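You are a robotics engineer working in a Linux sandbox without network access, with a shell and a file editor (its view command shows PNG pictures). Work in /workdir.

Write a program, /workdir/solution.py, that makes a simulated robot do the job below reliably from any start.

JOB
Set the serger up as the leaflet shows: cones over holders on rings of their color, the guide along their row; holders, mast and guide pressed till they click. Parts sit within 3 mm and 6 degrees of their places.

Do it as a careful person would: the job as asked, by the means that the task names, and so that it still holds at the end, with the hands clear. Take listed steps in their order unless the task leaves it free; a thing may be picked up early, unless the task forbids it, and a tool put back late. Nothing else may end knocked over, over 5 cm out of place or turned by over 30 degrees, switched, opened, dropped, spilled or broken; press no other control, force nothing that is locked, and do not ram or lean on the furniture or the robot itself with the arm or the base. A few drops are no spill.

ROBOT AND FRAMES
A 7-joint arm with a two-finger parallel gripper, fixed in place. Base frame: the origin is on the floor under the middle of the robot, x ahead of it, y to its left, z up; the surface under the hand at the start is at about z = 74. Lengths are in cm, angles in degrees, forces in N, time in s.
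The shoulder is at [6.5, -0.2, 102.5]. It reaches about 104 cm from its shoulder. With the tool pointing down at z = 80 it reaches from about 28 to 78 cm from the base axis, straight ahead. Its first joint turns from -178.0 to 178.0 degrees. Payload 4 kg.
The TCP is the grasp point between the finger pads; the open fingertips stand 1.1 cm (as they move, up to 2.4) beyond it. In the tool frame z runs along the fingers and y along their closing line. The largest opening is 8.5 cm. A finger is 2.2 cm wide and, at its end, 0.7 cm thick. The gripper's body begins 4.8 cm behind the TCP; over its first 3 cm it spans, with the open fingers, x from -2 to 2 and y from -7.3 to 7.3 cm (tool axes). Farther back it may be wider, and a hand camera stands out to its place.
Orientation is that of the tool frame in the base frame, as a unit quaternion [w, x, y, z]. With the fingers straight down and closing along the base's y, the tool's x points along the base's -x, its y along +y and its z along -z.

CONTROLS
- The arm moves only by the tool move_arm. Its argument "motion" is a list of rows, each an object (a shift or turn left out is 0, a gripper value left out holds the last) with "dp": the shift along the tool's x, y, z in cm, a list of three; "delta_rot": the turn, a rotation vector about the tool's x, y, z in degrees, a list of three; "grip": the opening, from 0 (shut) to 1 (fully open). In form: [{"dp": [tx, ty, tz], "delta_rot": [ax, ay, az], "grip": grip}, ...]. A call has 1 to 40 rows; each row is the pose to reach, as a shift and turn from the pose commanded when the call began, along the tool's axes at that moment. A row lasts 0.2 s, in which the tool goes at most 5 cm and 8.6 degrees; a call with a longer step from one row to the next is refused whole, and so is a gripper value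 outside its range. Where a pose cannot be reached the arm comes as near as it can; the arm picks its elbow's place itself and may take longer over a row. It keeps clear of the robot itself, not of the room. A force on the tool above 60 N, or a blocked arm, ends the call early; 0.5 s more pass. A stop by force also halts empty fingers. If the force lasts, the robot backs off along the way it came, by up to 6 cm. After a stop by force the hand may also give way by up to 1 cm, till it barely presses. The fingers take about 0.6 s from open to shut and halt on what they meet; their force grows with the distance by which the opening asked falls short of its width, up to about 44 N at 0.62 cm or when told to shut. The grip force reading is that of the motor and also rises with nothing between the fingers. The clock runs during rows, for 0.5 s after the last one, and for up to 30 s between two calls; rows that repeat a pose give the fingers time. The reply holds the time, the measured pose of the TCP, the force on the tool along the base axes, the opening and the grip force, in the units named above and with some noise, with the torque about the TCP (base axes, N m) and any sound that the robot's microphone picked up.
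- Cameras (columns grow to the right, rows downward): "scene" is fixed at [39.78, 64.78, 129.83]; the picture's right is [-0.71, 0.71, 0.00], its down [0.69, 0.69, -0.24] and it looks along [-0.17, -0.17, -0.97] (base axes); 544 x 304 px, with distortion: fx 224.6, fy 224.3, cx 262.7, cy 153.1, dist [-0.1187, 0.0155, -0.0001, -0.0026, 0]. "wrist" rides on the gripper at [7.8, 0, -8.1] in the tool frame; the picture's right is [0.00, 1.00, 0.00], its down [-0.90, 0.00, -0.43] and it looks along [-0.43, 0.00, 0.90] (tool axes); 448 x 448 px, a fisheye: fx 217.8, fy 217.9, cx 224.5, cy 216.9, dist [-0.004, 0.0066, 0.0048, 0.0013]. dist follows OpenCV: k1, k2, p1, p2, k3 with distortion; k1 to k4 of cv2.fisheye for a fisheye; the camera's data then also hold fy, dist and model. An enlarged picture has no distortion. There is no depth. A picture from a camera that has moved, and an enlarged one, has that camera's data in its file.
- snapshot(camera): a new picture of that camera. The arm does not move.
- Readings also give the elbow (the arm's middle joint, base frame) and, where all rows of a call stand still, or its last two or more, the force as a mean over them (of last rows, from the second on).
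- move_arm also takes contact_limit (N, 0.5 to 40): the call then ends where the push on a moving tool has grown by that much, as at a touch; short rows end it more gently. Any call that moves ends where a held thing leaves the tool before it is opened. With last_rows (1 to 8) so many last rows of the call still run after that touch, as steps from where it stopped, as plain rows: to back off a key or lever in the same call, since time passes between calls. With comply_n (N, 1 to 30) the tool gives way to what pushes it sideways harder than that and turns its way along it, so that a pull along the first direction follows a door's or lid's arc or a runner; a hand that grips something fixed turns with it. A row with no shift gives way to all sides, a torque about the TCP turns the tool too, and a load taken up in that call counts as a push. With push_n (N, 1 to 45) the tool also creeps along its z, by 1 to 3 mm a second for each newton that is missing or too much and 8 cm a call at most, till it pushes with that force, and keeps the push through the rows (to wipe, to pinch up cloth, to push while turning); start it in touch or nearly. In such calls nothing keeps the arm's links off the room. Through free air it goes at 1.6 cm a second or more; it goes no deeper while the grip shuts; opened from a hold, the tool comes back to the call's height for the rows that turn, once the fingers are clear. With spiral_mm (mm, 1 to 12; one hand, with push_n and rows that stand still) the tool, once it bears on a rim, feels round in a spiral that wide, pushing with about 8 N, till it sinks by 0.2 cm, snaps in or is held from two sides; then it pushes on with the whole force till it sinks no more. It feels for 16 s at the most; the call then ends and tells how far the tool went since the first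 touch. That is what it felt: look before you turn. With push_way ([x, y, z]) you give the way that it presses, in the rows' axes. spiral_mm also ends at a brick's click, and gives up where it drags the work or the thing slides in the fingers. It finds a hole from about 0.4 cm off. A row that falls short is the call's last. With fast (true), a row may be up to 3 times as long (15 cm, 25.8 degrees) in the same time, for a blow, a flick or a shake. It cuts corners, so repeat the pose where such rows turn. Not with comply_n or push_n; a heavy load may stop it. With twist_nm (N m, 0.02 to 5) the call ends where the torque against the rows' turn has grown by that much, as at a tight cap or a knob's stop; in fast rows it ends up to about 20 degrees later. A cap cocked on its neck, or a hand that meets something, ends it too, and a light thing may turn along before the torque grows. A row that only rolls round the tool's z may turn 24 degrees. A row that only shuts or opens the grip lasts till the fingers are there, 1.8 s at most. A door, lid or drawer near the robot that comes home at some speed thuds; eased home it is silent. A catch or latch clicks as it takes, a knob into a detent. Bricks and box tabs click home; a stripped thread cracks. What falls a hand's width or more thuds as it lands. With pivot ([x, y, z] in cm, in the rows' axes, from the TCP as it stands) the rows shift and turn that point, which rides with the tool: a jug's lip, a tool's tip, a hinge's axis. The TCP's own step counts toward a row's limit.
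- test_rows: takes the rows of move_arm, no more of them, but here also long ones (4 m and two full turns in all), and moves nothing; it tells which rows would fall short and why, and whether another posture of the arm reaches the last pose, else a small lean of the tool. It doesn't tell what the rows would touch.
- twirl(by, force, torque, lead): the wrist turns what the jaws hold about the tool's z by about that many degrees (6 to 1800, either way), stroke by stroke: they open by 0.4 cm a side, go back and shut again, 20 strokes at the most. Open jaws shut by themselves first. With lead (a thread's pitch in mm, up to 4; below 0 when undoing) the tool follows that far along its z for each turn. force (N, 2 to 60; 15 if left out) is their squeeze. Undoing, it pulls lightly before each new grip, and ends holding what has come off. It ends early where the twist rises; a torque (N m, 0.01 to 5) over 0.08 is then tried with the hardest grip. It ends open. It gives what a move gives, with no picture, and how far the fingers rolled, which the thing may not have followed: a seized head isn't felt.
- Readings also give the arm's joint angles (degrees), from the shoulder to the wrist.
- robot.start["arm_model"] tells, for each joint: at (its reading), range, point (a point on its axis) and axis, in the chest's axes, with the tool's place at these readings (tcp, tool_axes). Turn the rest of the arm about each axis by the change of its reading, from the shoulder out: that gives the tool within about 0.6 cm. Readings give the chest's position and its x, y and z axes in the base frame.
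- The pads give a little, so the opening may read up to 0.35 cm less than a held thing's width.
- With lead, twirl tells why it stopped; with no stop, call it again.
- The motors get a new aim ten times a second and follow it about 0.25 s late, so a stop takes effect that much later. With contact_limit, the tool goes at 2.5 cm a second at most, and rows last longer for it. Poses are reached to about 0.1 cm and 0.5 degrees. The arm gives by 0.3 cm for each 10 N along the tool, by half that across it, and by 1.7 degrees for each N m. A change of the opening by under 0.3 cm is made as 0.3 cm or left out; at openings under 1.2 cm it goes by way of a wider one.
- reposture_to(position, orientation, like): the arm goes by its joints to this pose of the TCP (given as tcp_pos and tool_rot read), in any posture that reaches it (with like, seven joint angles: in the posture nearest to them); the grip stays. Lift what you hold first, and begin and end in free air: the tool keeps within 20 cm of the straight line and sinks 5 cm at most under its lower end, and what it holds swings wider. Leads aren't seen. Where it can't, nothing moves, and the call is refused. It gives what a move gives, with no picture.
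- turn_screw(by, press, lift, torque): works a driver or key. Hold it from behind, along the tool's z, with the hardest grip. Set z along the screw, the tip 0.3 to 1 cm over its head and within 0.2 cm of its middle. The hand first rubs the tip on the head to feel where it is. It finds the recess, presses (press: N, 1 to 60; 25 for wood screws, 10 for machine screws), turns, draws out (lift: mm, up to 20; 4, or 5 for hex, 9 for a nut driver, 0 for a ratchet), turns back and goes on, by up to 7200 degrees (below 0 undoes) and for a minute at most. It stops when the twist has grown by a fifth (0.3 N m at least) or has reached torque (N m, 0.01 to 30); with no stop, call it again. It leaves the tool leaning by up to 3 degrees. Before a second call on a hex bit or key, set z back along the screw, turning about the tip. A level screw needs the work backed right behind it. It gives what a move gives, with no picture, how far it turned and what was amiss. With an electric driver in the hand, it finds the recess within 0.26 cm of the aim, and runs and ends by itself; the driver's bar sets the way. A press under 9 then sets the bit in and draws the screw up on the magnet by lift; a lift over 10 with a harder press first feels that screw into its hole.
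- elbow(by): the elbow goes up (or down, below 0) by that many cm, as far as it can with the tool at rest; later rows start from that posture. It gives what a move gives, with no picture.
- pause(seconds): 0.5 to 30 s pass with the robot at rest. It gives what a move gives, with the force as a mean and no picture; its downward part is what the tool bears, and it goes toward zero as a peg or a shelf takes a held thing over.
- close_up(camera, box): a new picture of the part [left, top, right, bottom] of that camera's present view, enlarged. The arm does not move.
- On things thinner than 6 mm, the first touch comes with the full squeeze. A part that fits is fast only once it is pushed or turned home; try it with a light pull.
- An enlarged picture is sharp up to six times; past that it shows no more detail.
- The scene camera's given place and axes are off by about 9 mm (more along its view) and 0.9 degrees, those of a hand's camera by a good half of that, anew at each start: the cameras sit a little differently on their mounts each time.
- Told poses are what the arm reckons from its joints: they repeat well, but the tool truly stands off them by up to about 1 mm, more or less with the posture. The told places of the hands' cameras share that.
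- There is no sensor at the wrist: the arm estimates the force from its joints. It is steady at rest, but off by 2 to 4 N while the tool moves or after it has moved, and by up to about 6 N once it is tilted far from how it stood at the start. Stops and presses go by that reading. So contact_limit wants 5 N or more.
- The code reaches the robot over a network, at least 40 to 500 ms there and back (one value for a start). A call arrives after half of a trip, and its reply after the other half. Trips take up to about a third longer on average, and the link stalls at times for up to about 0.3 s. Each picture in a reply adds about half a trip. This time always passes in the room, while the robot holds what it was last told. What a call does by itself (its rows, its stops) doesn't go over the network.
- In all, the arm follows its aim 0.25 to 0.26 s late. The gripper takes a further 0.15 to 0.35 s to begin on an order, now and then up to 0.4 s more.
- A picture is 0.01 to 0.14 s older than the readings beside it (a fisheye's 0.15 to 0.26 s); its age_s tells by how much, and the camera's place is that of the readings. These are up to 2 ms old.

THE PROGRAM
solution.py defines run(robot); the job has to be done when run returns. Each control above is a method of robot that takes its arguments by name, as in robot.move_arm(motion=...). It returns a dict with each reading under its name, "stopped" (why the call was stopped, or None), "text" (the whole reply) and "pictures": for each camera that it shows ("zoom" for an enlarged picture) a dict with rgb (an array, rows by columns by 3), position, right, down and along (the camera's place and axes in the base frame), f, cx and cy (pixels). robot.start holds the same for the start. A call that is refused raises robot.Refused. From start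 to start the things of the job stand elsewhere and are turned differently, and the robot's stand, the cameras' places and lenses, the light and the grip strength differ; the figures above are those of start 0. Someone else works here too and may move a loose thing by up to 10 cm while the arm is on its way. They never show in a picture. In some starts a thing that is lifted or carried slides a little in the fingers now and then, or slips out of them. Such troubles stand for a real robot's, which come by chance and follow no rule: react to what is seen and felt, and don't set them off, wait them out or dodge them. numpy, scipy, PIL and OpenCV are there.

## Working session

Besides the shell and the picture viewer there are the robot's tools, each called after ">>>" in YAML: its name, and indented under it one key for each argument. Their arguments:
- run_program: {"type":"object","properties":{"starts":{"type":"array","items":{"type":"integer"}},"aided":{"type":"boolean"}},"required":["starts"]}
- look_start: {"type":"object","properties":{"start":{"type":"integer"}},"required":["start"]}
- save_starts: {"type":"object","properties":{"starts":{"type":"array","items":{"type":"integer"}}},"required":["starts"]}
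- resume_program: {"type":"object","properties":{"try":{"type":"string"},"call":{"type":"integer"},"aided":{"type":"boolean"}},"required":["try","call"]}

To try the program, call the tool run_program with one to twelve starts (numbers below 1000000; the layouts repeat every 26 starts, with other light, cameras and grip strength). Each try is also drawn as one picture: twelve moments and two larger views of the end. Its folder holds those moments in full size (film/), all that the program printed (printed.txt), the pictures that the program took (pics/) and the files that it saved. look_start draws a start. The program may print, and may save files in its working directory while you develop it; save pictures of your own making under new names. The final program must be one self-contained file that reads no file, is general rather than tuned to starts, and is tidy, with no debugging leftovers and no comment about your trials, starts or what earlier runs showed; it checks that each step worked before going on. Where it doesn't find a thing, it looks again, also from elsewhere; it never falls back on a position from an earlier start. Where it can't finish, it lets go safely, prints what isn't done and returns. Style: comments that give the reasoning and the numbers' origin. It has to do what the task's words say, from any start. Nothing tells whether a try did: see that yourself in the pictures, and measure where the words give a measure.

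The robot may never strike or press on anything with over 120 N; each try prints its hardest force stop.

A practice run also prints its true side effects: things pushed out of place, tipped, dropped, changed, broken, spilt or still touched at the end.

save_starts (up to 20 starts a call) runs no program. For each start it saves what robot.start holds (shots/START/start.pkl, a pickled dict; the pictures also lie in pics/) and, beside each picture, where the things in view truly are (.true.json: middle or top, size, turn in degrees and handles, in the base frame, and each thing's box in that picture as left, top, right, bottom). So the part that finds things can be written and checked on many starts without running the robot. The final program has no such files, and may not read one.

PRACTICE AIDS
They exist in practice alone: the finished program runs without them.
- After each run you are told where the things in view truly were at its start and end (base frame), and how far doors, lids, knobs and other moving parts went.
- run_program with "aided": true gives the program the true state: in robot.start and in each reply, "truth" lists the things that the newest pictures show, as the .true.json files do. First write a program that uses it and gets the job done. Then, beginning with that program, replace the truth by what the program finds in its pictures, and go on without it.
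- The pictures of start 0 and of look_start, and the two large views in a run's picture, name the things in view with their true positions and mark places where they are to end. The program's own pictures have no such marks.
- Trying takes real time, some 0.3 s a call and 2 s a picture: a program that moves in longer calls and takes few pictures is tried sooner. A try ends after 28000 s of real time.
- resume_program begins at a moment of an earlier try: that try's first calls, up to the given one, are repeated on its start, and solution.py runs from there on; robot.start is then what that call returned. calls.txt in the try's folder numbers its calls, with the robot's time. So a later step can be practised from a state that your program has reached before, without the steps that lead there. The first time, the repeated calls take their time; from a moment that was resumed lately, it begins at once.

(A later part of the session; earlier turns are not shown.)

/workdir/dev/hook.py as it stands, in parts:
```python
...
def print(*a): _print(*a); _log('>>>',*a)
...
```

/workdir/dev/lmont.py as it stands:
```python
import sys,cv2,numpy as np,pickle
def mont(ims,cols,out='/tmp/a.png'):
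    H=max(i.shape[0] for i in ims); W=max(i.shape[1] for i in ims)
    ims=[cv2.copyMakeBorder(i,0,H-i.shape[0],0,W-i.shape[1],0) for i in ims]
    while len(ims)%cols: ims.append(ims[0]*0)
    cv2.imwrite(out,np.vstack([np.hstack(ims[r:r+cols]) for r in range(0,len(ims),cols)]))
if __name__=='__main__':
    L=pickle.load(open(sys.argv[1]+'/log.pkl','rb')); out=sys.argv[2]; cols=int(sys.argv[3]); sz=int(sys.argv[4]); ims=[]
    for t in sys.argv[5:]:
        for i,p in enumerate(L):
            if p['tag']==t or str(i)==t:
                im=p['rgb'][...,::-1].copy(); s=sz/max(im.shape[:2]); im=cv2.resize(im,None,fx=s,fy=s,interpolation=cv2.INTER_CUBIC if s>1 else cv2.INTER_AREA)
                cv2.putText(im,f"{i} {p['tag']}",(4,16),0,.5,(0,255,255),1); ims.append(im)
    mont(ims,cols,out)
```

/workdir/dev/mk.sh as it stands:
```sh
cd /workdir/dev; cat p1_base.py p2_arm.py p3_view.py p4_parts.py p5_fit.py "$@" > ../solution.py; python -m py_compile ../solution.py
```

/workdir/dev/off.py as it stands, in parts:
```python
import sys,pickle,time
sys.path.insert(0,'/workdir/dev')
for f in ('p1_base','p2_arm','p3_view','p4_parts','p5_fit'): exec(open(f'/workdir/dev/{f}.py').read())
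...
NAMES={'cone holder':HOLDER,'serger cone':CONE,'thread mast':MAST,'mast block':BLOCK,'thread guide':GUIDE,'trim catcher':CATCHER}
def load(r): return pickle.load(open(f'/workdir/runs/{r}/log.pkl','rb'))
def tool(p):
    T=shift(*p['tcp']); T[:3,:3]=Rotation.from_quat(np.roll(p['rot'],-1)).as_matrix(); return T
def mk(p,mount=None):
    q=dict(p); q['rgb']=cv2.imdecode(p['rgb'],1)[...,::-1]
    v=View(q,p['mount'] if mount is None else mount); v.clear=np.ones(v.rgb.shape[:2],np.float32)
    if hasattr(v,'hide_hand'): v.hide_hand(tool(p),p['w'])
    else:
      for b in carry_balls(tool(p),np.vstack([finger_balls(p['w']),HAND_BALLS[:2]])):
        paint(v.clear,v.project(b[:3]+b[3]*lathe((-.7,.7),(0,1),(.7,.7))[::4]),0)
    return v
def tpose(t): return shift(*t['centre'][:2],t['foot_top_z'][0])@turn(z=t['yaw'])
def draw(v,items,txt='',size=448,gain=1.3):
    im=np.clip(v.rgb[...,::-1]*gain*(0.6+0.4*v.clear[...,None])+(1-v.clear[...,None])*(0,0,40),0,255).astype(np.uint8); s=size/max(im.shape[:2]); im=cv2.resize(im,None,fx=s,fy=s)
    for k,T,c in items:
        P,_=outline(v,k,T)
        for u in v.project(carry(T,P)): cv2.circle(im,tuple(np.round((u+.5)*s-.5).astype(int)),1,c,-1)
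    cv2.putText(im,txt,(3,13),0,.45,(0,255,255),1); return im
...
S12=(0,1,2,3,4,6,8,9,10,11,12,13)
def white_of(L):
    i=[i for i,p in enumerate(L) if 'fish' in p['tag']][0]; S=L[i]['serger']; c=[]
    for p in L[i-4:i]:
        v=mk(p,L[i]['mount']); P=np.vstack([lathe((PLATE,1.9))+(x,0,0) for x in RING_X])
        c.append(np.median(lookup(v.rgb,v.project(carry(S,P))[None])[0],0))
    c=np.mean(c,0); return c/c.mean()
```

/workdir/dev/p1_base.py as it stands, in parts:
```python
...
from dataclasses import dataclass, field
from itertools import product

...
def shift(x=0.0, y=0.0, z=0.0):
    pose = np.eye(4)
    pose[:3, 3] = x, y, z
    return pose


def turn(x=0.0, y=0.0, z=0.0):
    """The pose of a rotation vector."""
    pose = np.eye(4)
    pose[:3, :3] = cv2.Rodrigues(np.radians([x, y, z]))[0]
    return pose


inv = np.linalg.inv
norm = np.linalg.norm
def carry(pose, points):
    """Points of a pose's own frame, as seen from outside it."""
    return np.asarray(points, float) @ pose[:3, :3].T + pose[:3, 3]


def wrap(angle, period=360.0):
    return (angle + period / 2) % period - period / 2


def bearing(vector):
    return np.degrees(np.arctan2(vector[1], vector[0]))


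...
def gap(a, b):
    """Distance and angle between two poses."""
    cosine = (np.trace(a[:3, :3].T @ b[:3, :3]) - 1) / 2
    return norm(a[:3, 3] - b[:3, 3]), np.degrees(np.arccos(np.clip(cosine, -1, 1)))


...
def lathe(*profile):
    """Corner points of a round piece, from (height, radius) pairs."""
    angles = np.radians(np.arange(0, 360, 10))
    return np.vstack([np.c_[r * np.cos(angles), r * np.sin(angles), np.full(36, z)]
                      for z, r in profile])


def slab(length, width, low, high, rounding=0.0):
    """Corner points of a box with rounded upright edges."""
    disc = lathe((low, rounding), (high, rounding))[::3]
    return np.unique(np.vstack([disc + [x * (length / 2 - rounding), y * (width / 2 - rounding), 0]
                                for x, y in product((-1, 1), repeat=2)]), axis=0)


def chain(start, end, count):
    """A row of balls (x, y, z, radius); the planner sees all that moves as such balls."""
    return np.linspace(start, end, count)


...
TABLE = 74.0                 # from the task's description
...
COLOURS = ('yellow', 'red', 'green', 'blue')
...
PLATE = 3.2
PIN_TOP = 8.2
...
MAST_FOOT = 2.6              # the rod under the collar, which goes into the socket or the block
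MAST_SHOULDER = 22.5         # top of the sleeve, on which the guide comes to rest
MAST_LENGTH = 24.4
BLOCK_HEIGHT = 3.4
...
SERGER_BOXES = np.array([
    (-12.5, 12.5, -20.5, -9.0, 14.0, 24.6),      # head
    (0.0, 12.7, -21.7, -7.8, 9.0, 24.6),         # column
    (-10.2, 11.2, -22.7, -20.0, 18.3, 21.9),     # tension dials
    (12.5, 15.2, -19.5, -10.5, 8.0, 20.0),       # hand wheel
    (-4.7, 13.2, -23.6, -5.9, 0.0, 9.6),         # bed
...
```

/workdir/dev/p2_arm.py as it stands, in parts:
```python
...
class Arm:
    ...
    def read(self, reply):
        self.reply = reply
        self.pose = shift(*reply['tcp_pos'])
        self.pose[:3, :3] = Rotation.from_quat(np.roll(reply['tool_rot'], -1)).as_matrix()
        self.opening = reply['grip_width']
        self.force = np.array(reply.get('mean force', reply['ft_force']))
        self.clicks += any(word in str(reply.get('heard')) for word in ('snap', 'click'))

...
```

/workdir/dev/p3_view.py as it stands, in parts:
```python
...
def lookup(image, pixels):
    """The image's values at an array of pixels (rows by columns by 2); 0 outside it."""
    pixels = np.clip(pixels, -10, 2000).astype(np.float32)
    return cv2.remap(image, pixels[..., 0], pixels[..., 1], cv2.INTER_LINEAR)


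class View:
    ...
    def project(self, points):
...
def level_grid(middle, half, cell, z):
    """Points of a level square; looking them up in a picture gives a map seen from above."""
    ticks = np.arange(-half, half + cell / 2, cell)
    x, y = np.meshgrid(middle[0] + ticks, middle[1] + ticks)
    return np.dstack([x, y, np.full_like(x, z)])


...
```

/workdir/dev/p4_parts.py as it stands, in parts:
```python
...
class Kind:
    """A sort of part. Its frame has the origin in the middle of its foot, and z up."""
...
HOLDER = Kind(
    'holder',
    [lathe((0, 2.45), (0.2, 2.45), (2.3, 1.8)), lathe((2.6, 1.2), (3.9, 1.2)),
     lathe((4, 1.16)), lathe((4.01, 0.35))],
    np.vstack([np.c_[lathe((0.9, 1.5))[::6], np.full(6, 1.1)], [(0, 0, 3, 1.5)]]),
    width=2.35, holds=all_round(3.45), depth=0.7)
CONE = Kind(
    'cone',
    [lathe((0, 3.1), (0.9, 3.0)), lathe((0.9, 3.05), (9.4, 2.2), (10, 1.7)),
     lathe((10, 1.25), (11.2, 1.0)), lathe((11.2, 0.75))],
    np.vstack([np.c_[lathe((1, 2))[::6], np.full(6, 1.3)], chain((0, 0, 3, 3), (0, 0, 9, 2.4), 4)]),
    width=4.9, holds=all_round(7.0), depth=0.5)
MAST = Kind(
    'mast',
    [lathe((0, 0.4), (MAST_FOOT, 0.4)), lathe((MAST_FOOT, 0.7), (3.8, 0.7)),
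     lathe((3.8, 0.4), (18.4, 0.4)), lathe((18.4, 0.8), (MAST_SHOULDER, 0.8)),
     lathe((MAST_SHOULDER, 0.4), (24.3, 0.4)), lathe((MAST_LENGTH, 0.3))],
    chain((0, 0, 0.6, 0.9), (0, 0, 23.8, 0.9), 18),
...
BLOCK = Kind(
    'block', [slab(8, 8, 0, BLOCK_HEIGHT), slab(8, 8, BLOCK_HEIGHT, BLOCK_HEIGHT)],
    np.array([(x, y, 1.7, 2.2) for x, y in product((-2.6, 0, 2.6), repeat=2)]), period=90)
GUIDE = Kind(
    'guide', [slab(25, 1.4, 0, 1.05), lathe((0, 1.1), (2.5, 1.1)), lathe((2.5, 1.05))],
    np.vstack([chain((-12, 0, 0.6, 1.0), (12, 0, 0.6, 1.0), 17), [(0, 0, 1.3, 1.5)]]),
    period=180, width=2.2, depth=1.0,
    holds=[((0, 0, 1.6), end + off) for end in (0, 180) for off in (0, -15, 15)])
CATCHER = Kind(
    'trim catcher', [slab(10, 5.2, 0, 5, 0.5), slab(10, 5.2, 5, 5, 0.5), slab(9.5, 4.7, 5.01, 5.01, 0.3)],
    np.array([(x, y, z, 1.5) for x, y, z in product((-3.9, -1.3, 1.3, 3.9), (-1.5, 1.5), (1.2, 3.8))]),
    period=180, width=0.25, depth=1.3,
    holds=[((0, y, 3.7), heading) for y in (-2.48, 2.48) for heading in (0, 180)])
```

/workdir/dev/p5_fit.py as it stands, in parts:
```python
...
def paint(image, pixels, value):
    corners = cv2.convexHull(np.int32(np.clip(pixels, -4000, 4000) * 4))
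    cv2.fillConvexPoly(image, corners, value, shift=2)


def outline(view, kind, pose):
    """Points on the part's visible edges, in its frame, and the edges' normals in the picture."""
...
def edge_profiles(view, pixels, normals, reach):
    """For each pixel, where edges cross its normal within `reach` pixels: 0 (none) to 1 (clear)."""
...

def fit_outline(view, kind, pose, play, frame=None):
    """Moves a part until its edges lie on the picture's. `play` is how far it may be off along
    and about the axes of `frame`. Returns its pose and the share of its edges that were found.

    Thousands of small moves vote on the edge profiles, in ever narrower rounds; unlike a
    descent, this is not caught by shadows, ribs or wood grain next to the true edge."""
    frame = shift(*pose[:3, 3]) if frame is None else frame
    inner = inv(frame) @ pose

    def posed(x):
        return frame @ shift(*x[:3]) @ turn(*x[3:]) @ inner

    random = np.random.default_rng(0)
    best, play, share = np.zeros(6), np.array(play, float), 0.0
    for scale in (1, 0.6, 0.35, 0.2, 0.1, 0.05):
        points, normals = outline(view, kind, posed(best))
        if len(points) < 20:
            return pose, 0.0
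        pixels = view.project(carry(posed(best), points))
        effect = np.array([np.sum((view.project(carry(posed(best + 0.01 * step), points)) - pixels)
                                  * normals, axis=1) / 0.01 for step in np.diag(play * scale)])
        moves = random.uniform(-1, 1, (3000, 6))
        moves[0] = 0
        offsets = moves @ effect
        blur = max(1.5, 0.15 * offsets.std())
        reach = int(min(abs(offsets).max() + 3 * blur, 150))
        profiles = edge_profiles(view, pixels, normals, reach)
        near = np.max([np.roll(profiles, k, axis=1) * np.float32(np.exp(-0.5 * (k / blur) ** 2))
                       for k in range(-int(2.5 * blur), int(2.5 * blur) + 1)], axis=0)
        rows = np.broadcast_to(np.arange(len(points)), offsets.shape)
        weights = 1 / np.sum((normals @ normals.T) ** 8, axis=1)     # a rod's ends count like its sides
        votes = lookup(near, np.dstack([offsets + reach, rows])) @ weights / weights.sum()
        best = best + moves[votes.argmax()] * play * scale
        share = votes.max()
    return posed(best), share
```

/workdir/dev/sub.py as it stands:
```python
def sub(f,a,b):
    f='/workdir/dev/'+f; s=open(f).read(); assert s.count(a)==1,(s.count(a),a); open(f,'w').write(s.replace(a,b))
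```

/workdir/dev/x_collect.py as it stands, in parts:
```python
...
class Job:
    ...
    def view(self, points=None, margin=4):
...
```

View /tmp/a.png

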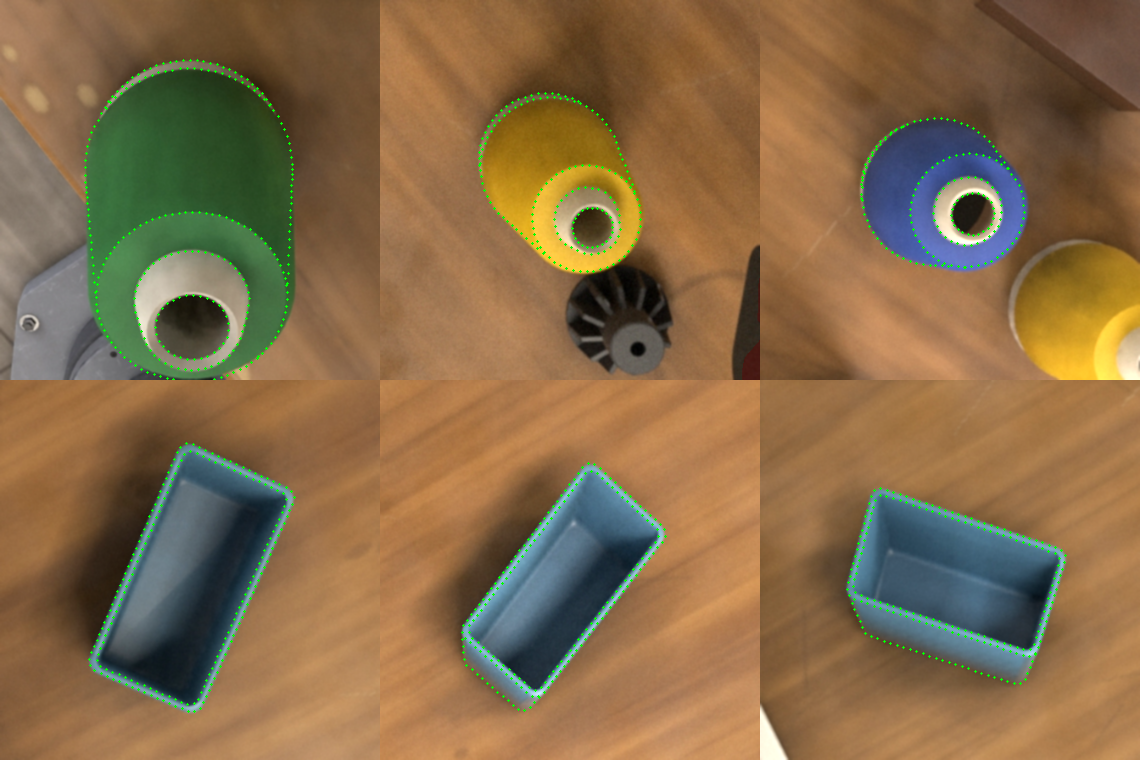

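```bash
cd /workdir; python - <<'EOF'
import sys; sys.path.insert(0,'/workdir/dev')
from sub import sub
sub('p4_parts.py',"""[lathe((0, 2.45), (0.2, 2.45), (2.3, 1.8)), lathe((2.6, 1.2), (3.9, 1.2)),
     lathe((4, 1.16)), lathe((4.01, 0.35))]""","""[lathe((0, 2.45), (0.1, 2.45), (2.1, 1.75)), lathe((2.2, 1.2), (3.85, 1.2)),
     lathe((4, 1.16)), lathe((4.01, 0.33))]""")
sub('p4_parts.py',"""[lathe((0, 3.1), (0.9, 3.0)), lathe((0.9, 3.05), (9.4, 2.2), (10, 1.7)),
     lathe((10, 1.25), (11.2, 1.0)), lathe((11.2, 0.75))]""","""[lathe((0, 3.1), (1.5, 2.9)), lathe((1.5, 3.17), (9.9, 2.03)), lathe((9.9, 2.03)),
     lathe((10, 1.21), (11.05, 0.99)), lathe((11.05, 0.73))]""")
sub('p4_parts.py',"""[lathe((0, 0.4), (MAST_FOOT, 0.4)), lathe((MAST_FOOT, 0.7), (3.8, 0.7)),
     lathe((3.8, 0.4), (18.4, 0.4)), lathe((18.4, 0.8), (MAST_SHOULDER, 0.8)),
     lathe((MAST_SHOULDER, 0.4), (24.3, 0.4)), lathe((MAST_LENGTH, 0.3))]""","""[lathe((0, 0.39), (2.8, 0.39)), lathe((2.8, 0.75), (4.2, 0.75)),
     lathe((4.2, 0.39), (18.8, 0.39)), lathe((18.8, 0.75), (MAST_SHOULDER, 0.75)),
     lathe((MAST_SHOULDER, 0.39), (24.25, 0.39)), lathe((MAST_LENGTH, 0.33))]""")
sub('p4_parts.py',"[slab(25, 1.4, 0, 1.05), lathe((0, 1.1), (2.5, 1.1)), lathe((2.5, 1.05))]","[slab(24.9, 1.38, 0.2, 1.15), lathe((0.2, 1.08), (2.45, 1.08)), lathe((2.5, 1.06))]")
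sub('p4_parts.py',"""'trim catcher', [slab(10, 5.2, 0, 5, 0.5), slab(10, 5.2, 5, 5, 0.5), slab(9.5, 4.7, 5.01, 5.01, 0.3)],""","""'trim catcher',
    [np.vstack([slab(9.5, 4.7, 0, 0, 0.5), slab(9.95, 5.16, 5, 5, 0.5)]),
     slab(9.95, 5.16, 5, 5, 0.5), slab(9.42, 4.64, 5.01, 5.01, 0.35)],""")
EOF
cat >> dev/p4_parts.py <<'EOF'
# The leaflet, an A3 card that leans back, is only an obstacle.
LEAFLET = Kind(
    'leaflet', [np.array([(x, y, 1.96 * y) for x, y in product((-21, 21), (0, 13.5))])],
    np.vstack([chain((x, 1.2, 0.5, 1.5), (x, 14, 25.5, 1.5), 12) for x in np.linspace(-20, 20, 17)]),
    period=360)
EOF
cat >> dev/p5_fit.py <<'EOF'


# Ranges of hue, saturation and brightness (the table's is 1), set midway between the
# values measured on the parts and on the wood around them.
PAINTS = {
    'wood': ((22, 37), (0.2, 1), (0, 9)),
    'yellow': ((39, 65), (0.45, 1), (0, 9)),
    'red': ((-15, 9), (0.45, 1), (0.5, 9)),
    'green': ((90, 165), (0.25, 1), (0, 9)),
    'blue': ((219, 250), (0.35, 1), (0, 9)),
    'teal': ((185, 219), (0.22, 1), (0, 9)),
    'brown': ((-20, 24), (0.1, 0.7), (0, 0.95)),
    'black': ((-60, 300), (0, 0.3), (0, 0.95)),
    'white': ((-60, 300), (0, 0.2), (0.8, 9)),
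}


def colour_masks(view, cast):
    """For each paint, the pixels that have it, once the picture's colour cast is taken out."""
    hsv = cv2.cvtColor(np.float32(view.rgb / cast), cv2.COLOR_RGB2HSV)
    hsv[..., 0] = wrap(hsv[..., 0] - 120) + 120

    def mask(paint_name):
        low, high = np.transpose(PAINTS[paint_name])
        return np.all((hsv >= low) & (hsv <= high), axis=2) * view.clear

    hsv[..., 2] /= 100
    wood = mask('wood') > 0
    if wood.any():
        hsv[..., 2] /= np.median(hsv[wood, 2])
    return {name: mask(name) for name in PAINTS}


def match_silhouette(view, mask, kind, pose, reach):
    """Slides a part up to `reach` cm over the table, to where the mask fills its silhouette but
    not the border around it. Returns that difference of shares (up to 1) and the pose."""
    middle = carry(pose, kind.balls[:, :3].mean(axis=0))
    centre, *beside = view.project(middle + [(0, 0, 0), (1, 0, 0), (0, 1, 0)])
    per_cm = np.transpose(beside - centre)
    pieces = [view.project(carry(pose, piece)) for piece in kind.pieces]
    low, size = np.vstack(pieces).min(axis=0), np.ptp(np.vstack(pieces), axis=0)
    if size.max() > 900:
        return 0.0, pose
    border, slide = int(0.8 * norm(per_cm)) + 2, int(reach * norm(per_cm))
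    low, size = np.floor(low) - border, size.astype(int) + 2 * border + 2
    window = cv2.warpAffine(mask, np.c_[np.eye(2), slide - low], tuple(size + 2 * slide))
    inside = np.zeros(size[::-1], np.uint8)
    for piece in pieces:
        paint(inside, piece - low, 1)
    if window.sum() < 0.25 * inside.sum():
        return 0.0, pose
    around = (cv2.distanceTransform(1 - inside, cv2.DIST_L2, 3) <= border) - inside
    kernel = np.float32(inside / inside.sum() - around / around.sum())
    _, score, _, corner = cv2.minMaxLoc(cv2.matchTemplate(window, kernel, cv2.TM_CCORR))
    return score, shift(*np.linalg.solve(per_cm, np.subtract(corner, slide))) @ pose


def sightings(view, mask, kind, stances, middle, radius):
    """Where a part may be, in one of its stances, around a spot on the table; best first."""
    cell = max(5.0, np.ptp(kind.balls[:, 0]) / 3)
    spots = level_grid(middle, cell * round(radius / cell), cell, TABLE).reshape(-1, 3)
    found = []
    for spot in spots[norm(spots[:, :2] - middle[:2], axis=1) < radius + cell / 2]:
        score, pose = max((match_silhouette(view, mask, kind, shift(*spot) @ stance, 0.55 * cell)
                           for stance in stances), key=itemgetter(0))
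        if score > 0.2:
            for _ in range(2):               # the silhouette changes as the part is moved
                score, pose = max((match_silhouette(view, mask, kind, shift(*pose[:2, 3], TABLE) @ stance, 2)
                           for stance in stances), key=itemgetter(0))
            found.append((score, pose))
    best = []
    for score, pose in sorted(found, key=itemgetter(0), reverse=True):
        if score > 0.25 and all(gap(pose, other[1])[0] > 3 for other in best):
            best.append((score, pose))
    return best
EOF
sed -i 's/^from itertools import product/from itertools import product\nfrom operator import itemgetter/' dev/p1_base.py
cat > /tmp/t4.py <<'EOF'
exec(open('/workdir/dev/off.py').read())
import collections
R=collections.defaultdict(lambda:([],[],[])); tm=collections.Counter()
ST={HOLDER:[0],CONE:[0],BLOCK:range(0,90,10),GUIDE:range(0,180,4),CATCHER:range(0,180,10)}
for s in S12:
    L=load(f'012_start{s}'); w=white_of(L)/np.array([.93,.98,1.09]); best=collections.defaultdict(float)
    for p,spot in zip([p for p in L if 'survey' in p['tag']],((2,42,0),(2,14,0),(0,-40,0))):
        v=mk(p); S=p['serger']; P=carry(S,spot)
        for b in SERGER_BOXES: paint(v.clear,v.project(carry(S,list(product(b[:2],b[2:4],b[4:])))),0)
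        M=colour_masks(v,w)
        for k,c in ([(HOLDER,'black'),(BLOCK,'brown')]+[(CONE,c) for c in COLOURS] if spot[1]>0 else [(GUIDE,'white'),(CATCHER,'teal')]):
            t0=time.time(); F=sightings(v,M[c],k,[turn(z=y) for y in ST[k]],P,27); tm[k.name]+=time.time()-t0
            ts=[t for t in p['truth'] if NAMES.get(t['name']) is (MAST if k is BLOCK else k)]
            for sc,T in F:
                d=min([(norm(T[:2,3]-t['centre'][:2]),abs(wrap(bearing(T[:,0])-t['yaw'],k.period or 1e-3))) for t in ts]+[(99,0)])
                if d[0]<2.5: R[k.name][0].append(sc); R[k.name][2].append(d)
                else: R[k.name][1].append((round(sc,2),s,carry(inv(S),T[:3,3])[:2].round().tolist()))
for n,(a,b,d) in R.items(): print(n,len(a),np.percentile(a,[0,5,25,50]),'err',np.percentile(d,[50,95,100],axis=0).T.ravel(),'false',len(b),sorted(b)[::-1][:6],round(tm[n]/12,1))
EOF
python /tmp/t4.py
```

```text
holder 76 [0.49 0.59 0.77 0.84] err [0.19 0.37 0.56 0.   0.   0.  ] false 148 [(0.68, 13, [-25.0, 0.0]), (0.66, 13, [12.0, 25.0]), (0.66, 4, [-25.0, 1.0]), (0.65, 6, [-25.0, 1.0]), (0.65, 3, [15.0, 18.0]), (0.64, 9, [-25.0, 0.0])] 0.2
block 24 [0.67 0.67 0.76 0.79] err [0.36 0.57 0.65 4.   5.   6.  ] false 0 [] 0.9
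cone 94 [0.31 0.56 0.7  0.72] err [0.32 0.81 2.36 0.   0.   0.  ] false 0 [] 0.3
guide 12 [0.78 0.82 0.87 0.91] err [0.16 0.24 0.29 1.   2.   2.  ] false 82 [(0.76, 12, [-6.0, -40.0]), (0.75, 6, [10.0, -36.0]), (0.74, 3, [-1.0, -34.0]), (0.7, 13, [11.0, -42.0]), (0.7, 9, [4.0, -34.0]), (0.7, 4, [13.0, -42.0])] 4.1
trim catcher 12 [0.82 0.87 0.91 0.93] err [ 0.1   0.43  0.65  1.5   7.15 11.  ] false 0 [] 1.0
```

```bash
cd /workdir; python - <<'EOF'
import sys,re; sys.path.insert(0,'/workdir/dev')
s=open('/workdir/dev/p5_fit.py').read()
a=s.index('def fit_outline'); b=s.index('# Ranges of hue')
new='''def fit_outline(view, kind, pose, play, frame=None):
    """Moves a part until its edges lie on the picture's. `play` is how far it may be off along
    and about the axes of `frame`. Returns its pose and the share of its edges that were found.

    Each round scores many random moves and draws the next ones around the best (cross-entropy
    search). Unlike a descent, this isn't caught by shadows or ribs next to the true edge."""
    frame = shift(*pose[:3, 3]) if frame is None else frame
    inner = inv(frame) @ pose

    def posed(move):
        return frame @ shift(*(move * play)[:3]) @ turn(*(move * play)[3:]) @ inner

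    random = np.random.default_rng(0)
    best, spread = np.zeros(6), np.eye(6) / 4
    for _ in range(10):
        points, normals = outline(view, kind, posed(best))
        if len(points) < 20:
            return pose, 0.0
        pixels, *nudged = [view.project(carry(posed(best + step), points))
                           for step in np.vstack([np.zeros(6), np.eye(6) / 100])]
        moves = random.multivariate_normal(np.zeros(6), spread, 2000)
        offsets = moves @ np.sum(100 * (nudged - pixels) * normals, axis=2)
        blur = np.clip(0.25 * offsets.std(), 2, 10)
        reach = int(min(abs(offsets).max() + 3 * blur, 150))
        profiles = edge_profiles(view, pixels, normals, reach)
        near = np.max([np.roll(profiles, k, axis=1) * np.float32(np.exp(-0.5 * (k / blur) ** 2))
                       for k in range(-int(2.5 * blur), int(2.5 * blur) + 1)], axis=0)
        rows = np.broadcast_to(np.arange(len(points)), offsets.shape)
        weights = 1 / np.sum((normals @ normals.T) ** 8, axis=1)    # a rod's ends count as its sides do
        shares = lookup(near, np.dstack([offsets + reach, rows])) @ weights / weights.sum()
        # A slight pull toward the first guess settles what the picture leaves open.
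        elite = np.argsort(0.02 * abs(best + moves).sum(axis=1) - shares)[:40]
        best, spread = best + moves[elite].mean(axis=0), 1.5 * np.cov(moves[elite].T)
    return posed(best), shares[elite[0]]


'''
open('/workdir/dev/p5_fit.py','w').write(s[:a]+new+s[b:])
EOF
cat > /tmp/t5.py <<'EOF'
exec(open('/workdir/dev/off.py').read())
rng=np.random.default_rng(1); ims=[]
for r in ('011_start7','011_start5'):
  L=load(r); lines=open(f'/workdir/runs/{r}/printed.txt').read().split('\n')
  for j,l in enumerate(lines):
    if l.startswith('over expected'):
        i=int(lines[j-1].split()[2]); p=L[i]; v=mk(p); H=tool(p)
        t=min([t for t in p['truth'] if t['name'] in NAMES and t['foot_top_z'][1]>H[2,3]-3],key=lambda t:norm(np.array(t['centre'][:2])-p['tcp'][:2])); T=tpose(t); k=NAMES[t['name']]
        E=[]; t0=time.time(); fr=H@shift(z=1)
        for n in range(6):
            D=fr@shift(*rng.uniform(-1,1,3)*(.4,0,.8)*(n>0))@turn(y=rng.uniform(-5,5)*(n>0))@inv(fr)
            F,s=fit_outline(v,k,D@T,(1,.15,1.2,2,8,4*bool(k.period)),fr)
            E.append(np.r_[(inv(H)@F)[:3,3]-(inv(H)@T)[:3,3],np.degrees((inv(H)@F)[:2,2]-(inv(H)@T)[:2,2]),s])
            if n==0: ims.append(draw(v,[(k,F,(0,255,0))],f'{i}',380))
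        E=np.array(E); print(i,k.name[:6].ljust(6),E[0],'std',E.std(0),round((time.time()-t0)/6,2))
EOF
python /tmp/t5.py
```

```text
17 holder [-0.06  0.05  0.21 -1.58 -0.43  0.77] std [0.   0.   0.   0.03 0.01 0.  ] 0.1
24 holder [-0.05  0.07  0.1  -1.49  0.17  0.77] std [0.   0.   0.   0.03 0.   0.01] 0.09
32 holder [-0.05  0.06  0.19 -1.22 -0.24  0.77] std [0.   0.   0.   0.05 0.02 0.  ] 0.09
40 holder [-0.04  0.03  0.08 -1.08  0.04  0.75] std [0.   0.   0.   0.02 0.01 0.  ] 0.09
48 cone   [-0.    0.04  0.17 -0.35  0.06  0.73] std [0.   0.   0.   0.01 0.01 0.  ] 0.11
55 cone   [-0.06  0.12  0.07 -0.16 -0.63  0.71] std [0.   0.   0.   0.01 0.   0.  ] 0.12
62 cone   [-0.08  0.02  0.1  -0.03 -0.16  0.74] std [0.   0.   0.   0.01 0.01 0.  ] 0.11
69 cone   [-0.09 -0.05  0.16  0.17  0.32  0.75] std [0.   0.   0.   0.   0.01 0.  ] 0.12
76 mast   [-2.43  0.02  0.21  5.06 -0.14  0.66] std [1.92 0.12 0.19 5.7  0.37 0.04] 0.06
84 guide  [ 0.13 -0.01  0.19  0.27  0.    0.66] std [0.04 0.01 0.09 0.97 0.01 0.03] 0.02
93 trim c [ 0.03  0.05 -0.09  0.25 -0.83  0.7 ] std [0.   0.   0.   0.01 0.02 0.01] 0.07
17 holder [-0.15 -0.05  0.16 -1.11 -0.64  0.75] std [0.   0.   0.01 0.05 0.01 0.  ] 0.07
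25 holder [-0.13 -0.09  0.1  -1.32 -0.56  0.74] std [0.   0.   0.01 0.06 0.01 0.  ] 0.08
33 holder [-0.13 -0.11  0.09 -1.33  0.14  0.76] std [0.   0.   0.   0.02 0.01 0.  ] 0.06
40 holder [-0.13 -0.05  0.15 -1.25 -0.37  0.77] std [0.   0.   0.   0.05 0.02 0.  ] 0.07
55 mast   [-0.  0.  0.  0.  0.  0.] std [0.24 0.   1.07 1.83 0.   0.  ] 0.0
63 cone   [-0.07 -0.14  0.19  0.11  0.42  0.71] std [0.   0.   0.   0.01 0.01 0.  ] 0.09
70 cone   [-0.03 -0.04  0.16  0.16 -0.06  0.72] std [0.   0.   0.   0.01 0.   0.  ] 0.1
77 cone   [-0.15 -0.15  0.1  -0.06  0.46  0.75] std [0.   0.   0.   0.01 0.01 0.  ] 0.09
84 mast   [ 0.03 -0.07  0.07 -0.07 -0.25  0.7 ] std [0.49 0.03 0.4  2.18 0.12 0.01] 0.05
92 guide  [-0.11 -0.02  0.02 -0.01 -0.    0.67] std [0.22 0.02 0.63 1.37 0.05 0.04] 0.02
100 trim c [-0.12 -0.08 -0.11 -0.03 -1.38  0.72] std [0.03 0.04 0.14 0.21 0.54 0.04] 0.08
```

```bash
cd /workdir; python - <<'EOF'
s=open('/workdir/dev/p5_fit.py').read()
a=s.index('def fit_outline'); b=s.index('# Ranges of hue')
new='''def edge_votes(view, kind, poses, moves):
    """For each small move of a part, the share of its outline that then lies on edges; None if
    it is out of sight. `poses` are the part's pose, and that after a hundredth of each unit move."""
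    points, normals = outline(view, kind, poses[0])
    if len(points) < 20:
        return None
    pixels, *nudged = [view.project(carry(pose, points)) for pose in poses]
    offsets = moves @ np.sum(100 * (nudged - pixels) * normals, axis=2)
    blur = np.clip(0.25 * offsets.std(), 2, 10)
    reach = int(min(abs(offsets).max() + 3 * blur, 150))
    profiles = edge_profiles(view, pixels, normals, reach)
    near = np.max([np.roll(profiles, k, axis=1) * np.float32(np.exp(-0.5 * (k / blur) ** 2))
                   for k in range(-int(2.5 * blur), int(2.5 * blur) + 1)], axis=0)
    rows = np.broadcast_to(np.arange(len(points)), offsets.shape)
    weights = 1 / np.sum((normals @ normals.T) ** 8, axis=1)    # a rod's ends count as its sides do
    return lookup(near, np.dstack([offsets + reach, rows])) @ weights / weights.sum()


def fit_outline(views, kind, pose, play, frame=None):
    """Moves a part until its edges lie on the pictures'. `play` is how far it may be off along
    and about the axes of `frame`. Returns its pose and the share of its edges that were found.

    Each round scores many random moves and draws the next ones around the best (cross-entropy
    search). Unlike a descent, this isn't caught by shadows or ribs next to the true edge."""
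    frame = shift(*pose[:3, 3]) if frame is None else frame
    inner = inv(frame) @ pose

    def posed(move):
        return frame @ shift(*(move * play)[:3]) @ turn(*(move * play)[3:]) @ inner

    random = np.random.default_rng(0)
    best, spread = np.zeros(6), np.eye(6) / 4
    for _ in range(10):
        moves = random.multivariate_normal(np.zeros(6), spread, 2000)
        poses = [posed(best + step) for step in np.vstack([np.zeros(6), np.eye(6) / 100])]
        votes = [edge_votes(view, kind, poses, moves) for view in views]
        votes = [vote for vote in votes if vote is not None]
        if not votes:
            return pose, 0.0
        shares = np.mean(votes, axis=0)
        # A slight pull toward the first guess settles what the pictures leave open.
        elite = np.argsort(0.02 * abs(best + moves).sum(axis=1) - shares)[:40]
        best, spread = best + moves[elite].mean(axis=0), 1.5 * np.cov(moves[elite].T)
    return posed(best), shares[elite[0]]


'''
open('/workdir/dev/p5_fit.py','w').write(s[:a]+new+s[b:])
EOF
cat > /tmp/t6.py <<'EOF'
exec(open('/workdir/dev/off.py').read())
import collections
A=collections.defaultdict(list)
for s in S12:
    G=collections.defaultdict(list)
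    for p in load(f'012_start{s}'):
        if 'zoom' not in p['tag']: continue
        v=mk(p)
        for t in p['truth']:
            if t['name'] in('cone holder','serger cone') and norm(v.project(np.array(t['centre']))-224)<30: G[(t['name'],*t['centre'])].append((v,tpose(t)))
    o=[]
    for key,g in G.items():
        if len(g)==2:
            F,sh=fit_outline([g[0][0],g[1][0]],NAMES[key[0]],g[0][1],(.5,.5,.8,0,0,0))
            if sh>.6: o.append(F[2,3]-74); A[key[0]].append(o[-1])
    print(s,np.array(o))
for k,a in A.items(): print(k,np.mean(a),np.std(a))
EOF
python /tmp/t6.py
```

```text
0 [0.03]
1 [-0.11 -0.05]
2 [-0.22 -0.09]
3 [-0.    0.04]
4 [-0.1  -0.06 -0.03]
6 [-0.11 -0.22 -0.01]
8 [-0.03 -0.06]
9 [-0.07]
10 [-0.03 -0.01  0.03]
11 [-0.17 -0.08 -0.07]
12 [-0.   -0.06]
13 [-0.13 -0.12]
serger cone -0.07956788559787874 0.07453147796788284
cone holder -0.040925520629440056 0.04459941294454458
```

```bash
cd /workdir; cat > dev/p4_parts.py <<'EOF'


# ---------------------------------------------------------------- the parts

@dataclass(eq=False)
class Kind:
    """A sort of part. Its frame has the origin in the middle of its foot, and z up."""
    name: str
    pieces: list                 # convex pieces; a flat one stands for a rim or a hole
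    balls: np.ndarray            # its bulk, for the planner
    period: int = 0              # the turn after which it looks the same; 0 if it is round
    width: float = 0.0           # between the fingers
    holds: list = field(default_factory=list)        # (point between the pads, heading, cost)
    depth: float = 0.0           # how far the fingertips reach past that point
    entry: float = 0.0           # its height over its seat where it meets pin, socket or tray
    clicks: bool = False

    def corners(self, pose):
        return carry(pose, np.vstack(self.pieces))

    def stances(self):
        """The ways it can stand, in steps that move its ends by about a centimetre."""
        step = min(10, int(110 / np.ptp(self.corners(np.eye(4))[:, 0])))
        return [turn(z=yaw) for yaw in range(0, self.period or 1, step)]


def all_round(z):
    return [((0, 0, z), heading, 0) for heading in range(0, 360, 15)]


# Held by its neck: if the fingers slide in a hard press, they come to rest on the ribs.
HOLDER = Kind(
    'holder',
    [lathe((0, 2.45), (0.1, 2.45), (2.1, 1.75)), lathe((2.2, 1.2), (3.85, 1.2)),
     lathe((4, 1.16)), lathe((4.01, 0.33))],
    np.vstack([np.c_[lathe((0.9, 1.5))[::6], np.full(6, 1.1)], [(0, 0, 3, 1.5)]]),
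    width=2.35, holds=all_round(3.45), depth=0.7, entry=PIN_TOP - PLATE, clicks=True)
CONE = Kind(
    'cone',
    [lathe((0, 3.1), (1.5, 2.9)), lathe((1.5, 3.17), (9.9, 2.03)), lathe((9.9, 2.03)),
     lathe((10, 1.21), (11.05, 0.99)), lathe((11.05, 0.73))],
    np.vstack([np.c_[lathe((1, 2))[::6], np.full(6, 1.3)], chain((0, 0, 3, 3), (0, 0, 9, 2.4), 4)]),
    width=4.9, holds=all_round(7.0), depth=0.5, entry=PIN_TOP - PLATE)
MAST = Kind(
    'mast',
    [lathe((0, 0.39), (2.8, 0.39)), lathe((2.8, 0.75), (4.2, 0.75)),
     lathe((4.2, 0.39), (18.8, 0.39)), lathe((18.8, 0.75), (MAST_SHOULDER, 0.75)),
     lathe((MAST_SHOULDER, 0.39), (24.25, 0.39)), lathe((MAST_LENGTH, 0.33))],
    chain((0, 0, 0.6, 0.9), (0, 0, 23.8, 0.9), 18),
    width=1.55, holds=all_round(20.5), depth=1.8, entry=MAST_FOOT, clicks=True)
# Held by its hub, best across the bar, which then takes the fingertips' push.
GUIDE = Kind(
    'guide',
    [slab(24.9, 1.38, 0.2, 1.15), lathe((0.2, 1.08), (2.45, 1.08)), lathe((2.5, 1.06))],
    np.vstack([chain((-12, 0, 0.9, 1.1), (12, 0, 0.9, 1.1), 17), [(0, 0, 1.3, 1.5)]]),
    period=180, width=2.15, depth=0.65, entry=MAST_LENGTH - MAST_SHOULDER, clicks=True,
    holds=[(point, heading, abs(heading % 180 - 90)) for point, heading, _ in all_round(2.0)])
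# Pinched by one wall, so that the thin box isn't squeezed; a long wall keeps it nearer level.
CATCHER = Kind(
    'trim catcher',
    [np.vstack([slab(9.5, 4.7, 0, 0, 0.5), slab(9.95, 5.16, 5, 5, 0.5)]),
     slab(9.95, 5.16, 5, 5, 0.5), slab(9.42, 4.64, 5.01, 5.01, 0.35)],
    np.array(list(product((-3.9, -1.3, 1.3, 3.9), (-1.5, 1.5), (1.2, 3.8), (1.5,)))),
    period=180, width=0.25, depth=1.3, entry=1.2,
    holds=[((0, y, 3.7), heading, 0) for y, heading in product((-2.43, 2.43), (0, 180))]
    + [((x, 0, 3.7), heading, 100) for x, heading in product((-4.82, 4.82), (90, 270))])
# The mast's block and the leaflet (an A3 card that leans back) stay where they are.
BLOCK = Kind(
    'mast block', [slab(8, 8, 0, BLOCK_HEIGHT), slab(8, 8, BLOCK_HEIGHT, BLOCK_HEIGHT)],
    np.array(list(product(*[(-3.1, -1, 1, 3.1)] * 2, (2.4,), (1.4,)))), period=90)
LEAFLET = Kind(
    'leaflet', [np.array([(x, y, 1.96 * y) for x, y in product((-21, 21), (0, 13.5))])],
    np.vstack([chain((x, 1.2, 0.5, 1.5), (x, 14, 25.5, 1.5), 12) for x in np.linspace(-20, 20, 17)]),
    period=360)


@dataclass(eq=False)
class Part:
    kind: Kind
    paint: str
    pose: np.ndarray = None      # None while it isn't known
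    seated: bool = False
EOF
cat > /tmp/t7.py <<'EOF'
exec(open('/workdir/dev/off.py').read())
ims=[]
for s in S12:
    L=load(f'012_start{s}'); w=white_of(L)/np.array([.93,.98,1.09])
    p=[p for p in L if 'fish' in p['tag']][1]; f=mk(p); S=p['serger']; P=carry(S,(18,25,0))
    # pinhole re-rendering stands in for a wide close-up
    import copy; v=copy.copy(f); v.fisheye=None; v.focal=np.array([190.,190]); v.centre=np.array([224.,224]); d=carry(inv(f.pose),P+(0,0,8)); d/=norm(d); ax=np.cross((0,0,1),d); v.pose=f.pose@turn(*ax/norm(ax)*np.degrees(np.arccos(d[2])))
    g=np.dstack([*np.meshgrid(np.arange(448)-224.,np.arange(448)-224.),np.full((448,448),190.)]); u=f.project(carry(v.pose,g)); v.rgb=lookup(f.rgb,u); v.clear=lookup(f.clear,u)
    for b in SERGER_BOXES: paint(v.clear,v.project(carry(S,list(product(b[:2],b[2:4],b[4:])))),0)
    M=colour_masks(v,w); t0=time.time(); yaw=bearing(S[:,0])
    F=sightings(v,M['white'],LEAFLET,[turn(z=y) for y in range(0,360,10)],P,20)
    T,sh=fit_outline([v],LEAFLET,F[0][1],(4,4,0,0,0,12))
    print(s,[round(a,2) for a,b in F],(inv(S)@F[0][1])[:2,3],(inv(S)@T)[:2,3],round(wrap(bearing(T[:,0])-yaw)),round(sh,2),round(time.time()-t0,1))
    ims.append(draw(v,[(LEAFLET,F[0][1],(255,0,0)),(LEAFLET,T,(0,255,0))],str(s),300,1))
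mont(ims,6)
EOF
python /tmp/t7.py
```

```text
0 [0.41, 0.39, 0.39, 0.32, 0.31, 0.31, 0.31] [11.21 31.9 ] [18.07 32.05] -87 0.97 2.1
1 [0.46, 0.4, 0.39, 0.37, 0.34, 0.28] [34.49 14.31] [35.28 10.21] 116 0.45 2.2
2 [0.42, 0.41, 0.39, 0.38, 0.36, 0.36, 0.32] [36.42 21.37] [37.52 21.22] 124 0.55 2.2
3 [0.43, 0.34, 0.33, 0.32, 0.32, 0.3] [32.27 25.72] [31.75 24.91] 126 0.42 2.1
4 [0.41, 0.39, 0.33, 0.26] [32.78 26.58] [33.14 26.39] 123 0.47 1.9
6 [0.43, 0.38, 0.32, 0.32, 0.31, 0.31, 0.31] [35.15 21.77] [36.02 21.  ] 122 0.57 2.2
8 [0.42, 0.4, 0.36, 0.36, 0.29] [32.02 25.49] [30.65 22.71] 121 0.47 2.2
9 [0.42, 0.39, 0.39, 0.37, 0.37, 0.34] [35.25 15.87] [36.77 14.41] 119 0.58 1.9
10 [0.46, 0.38, 0.33, 0.29, 0.26, 0.25] [25.89 30.79] [26.   30.87] 75 0.51 2.2
11 [0.43, 0.32, 0.3, 0.3, 0.29, 0.28] [33.76 19.65] [34.65 19.54] 114 0.5 2.0
12 [0.45, 0.37, 0.36, 0.33, 0.32, 0.31, 0.31, 0.31] [36.38 21.97] [34.29 19.55] 114 0.52 2.2
13 [0.5, 0.48, 0.48, 0.47, 0.26] [19.3  18.51] [24.66 19.66] -98 0.83 2.3
```

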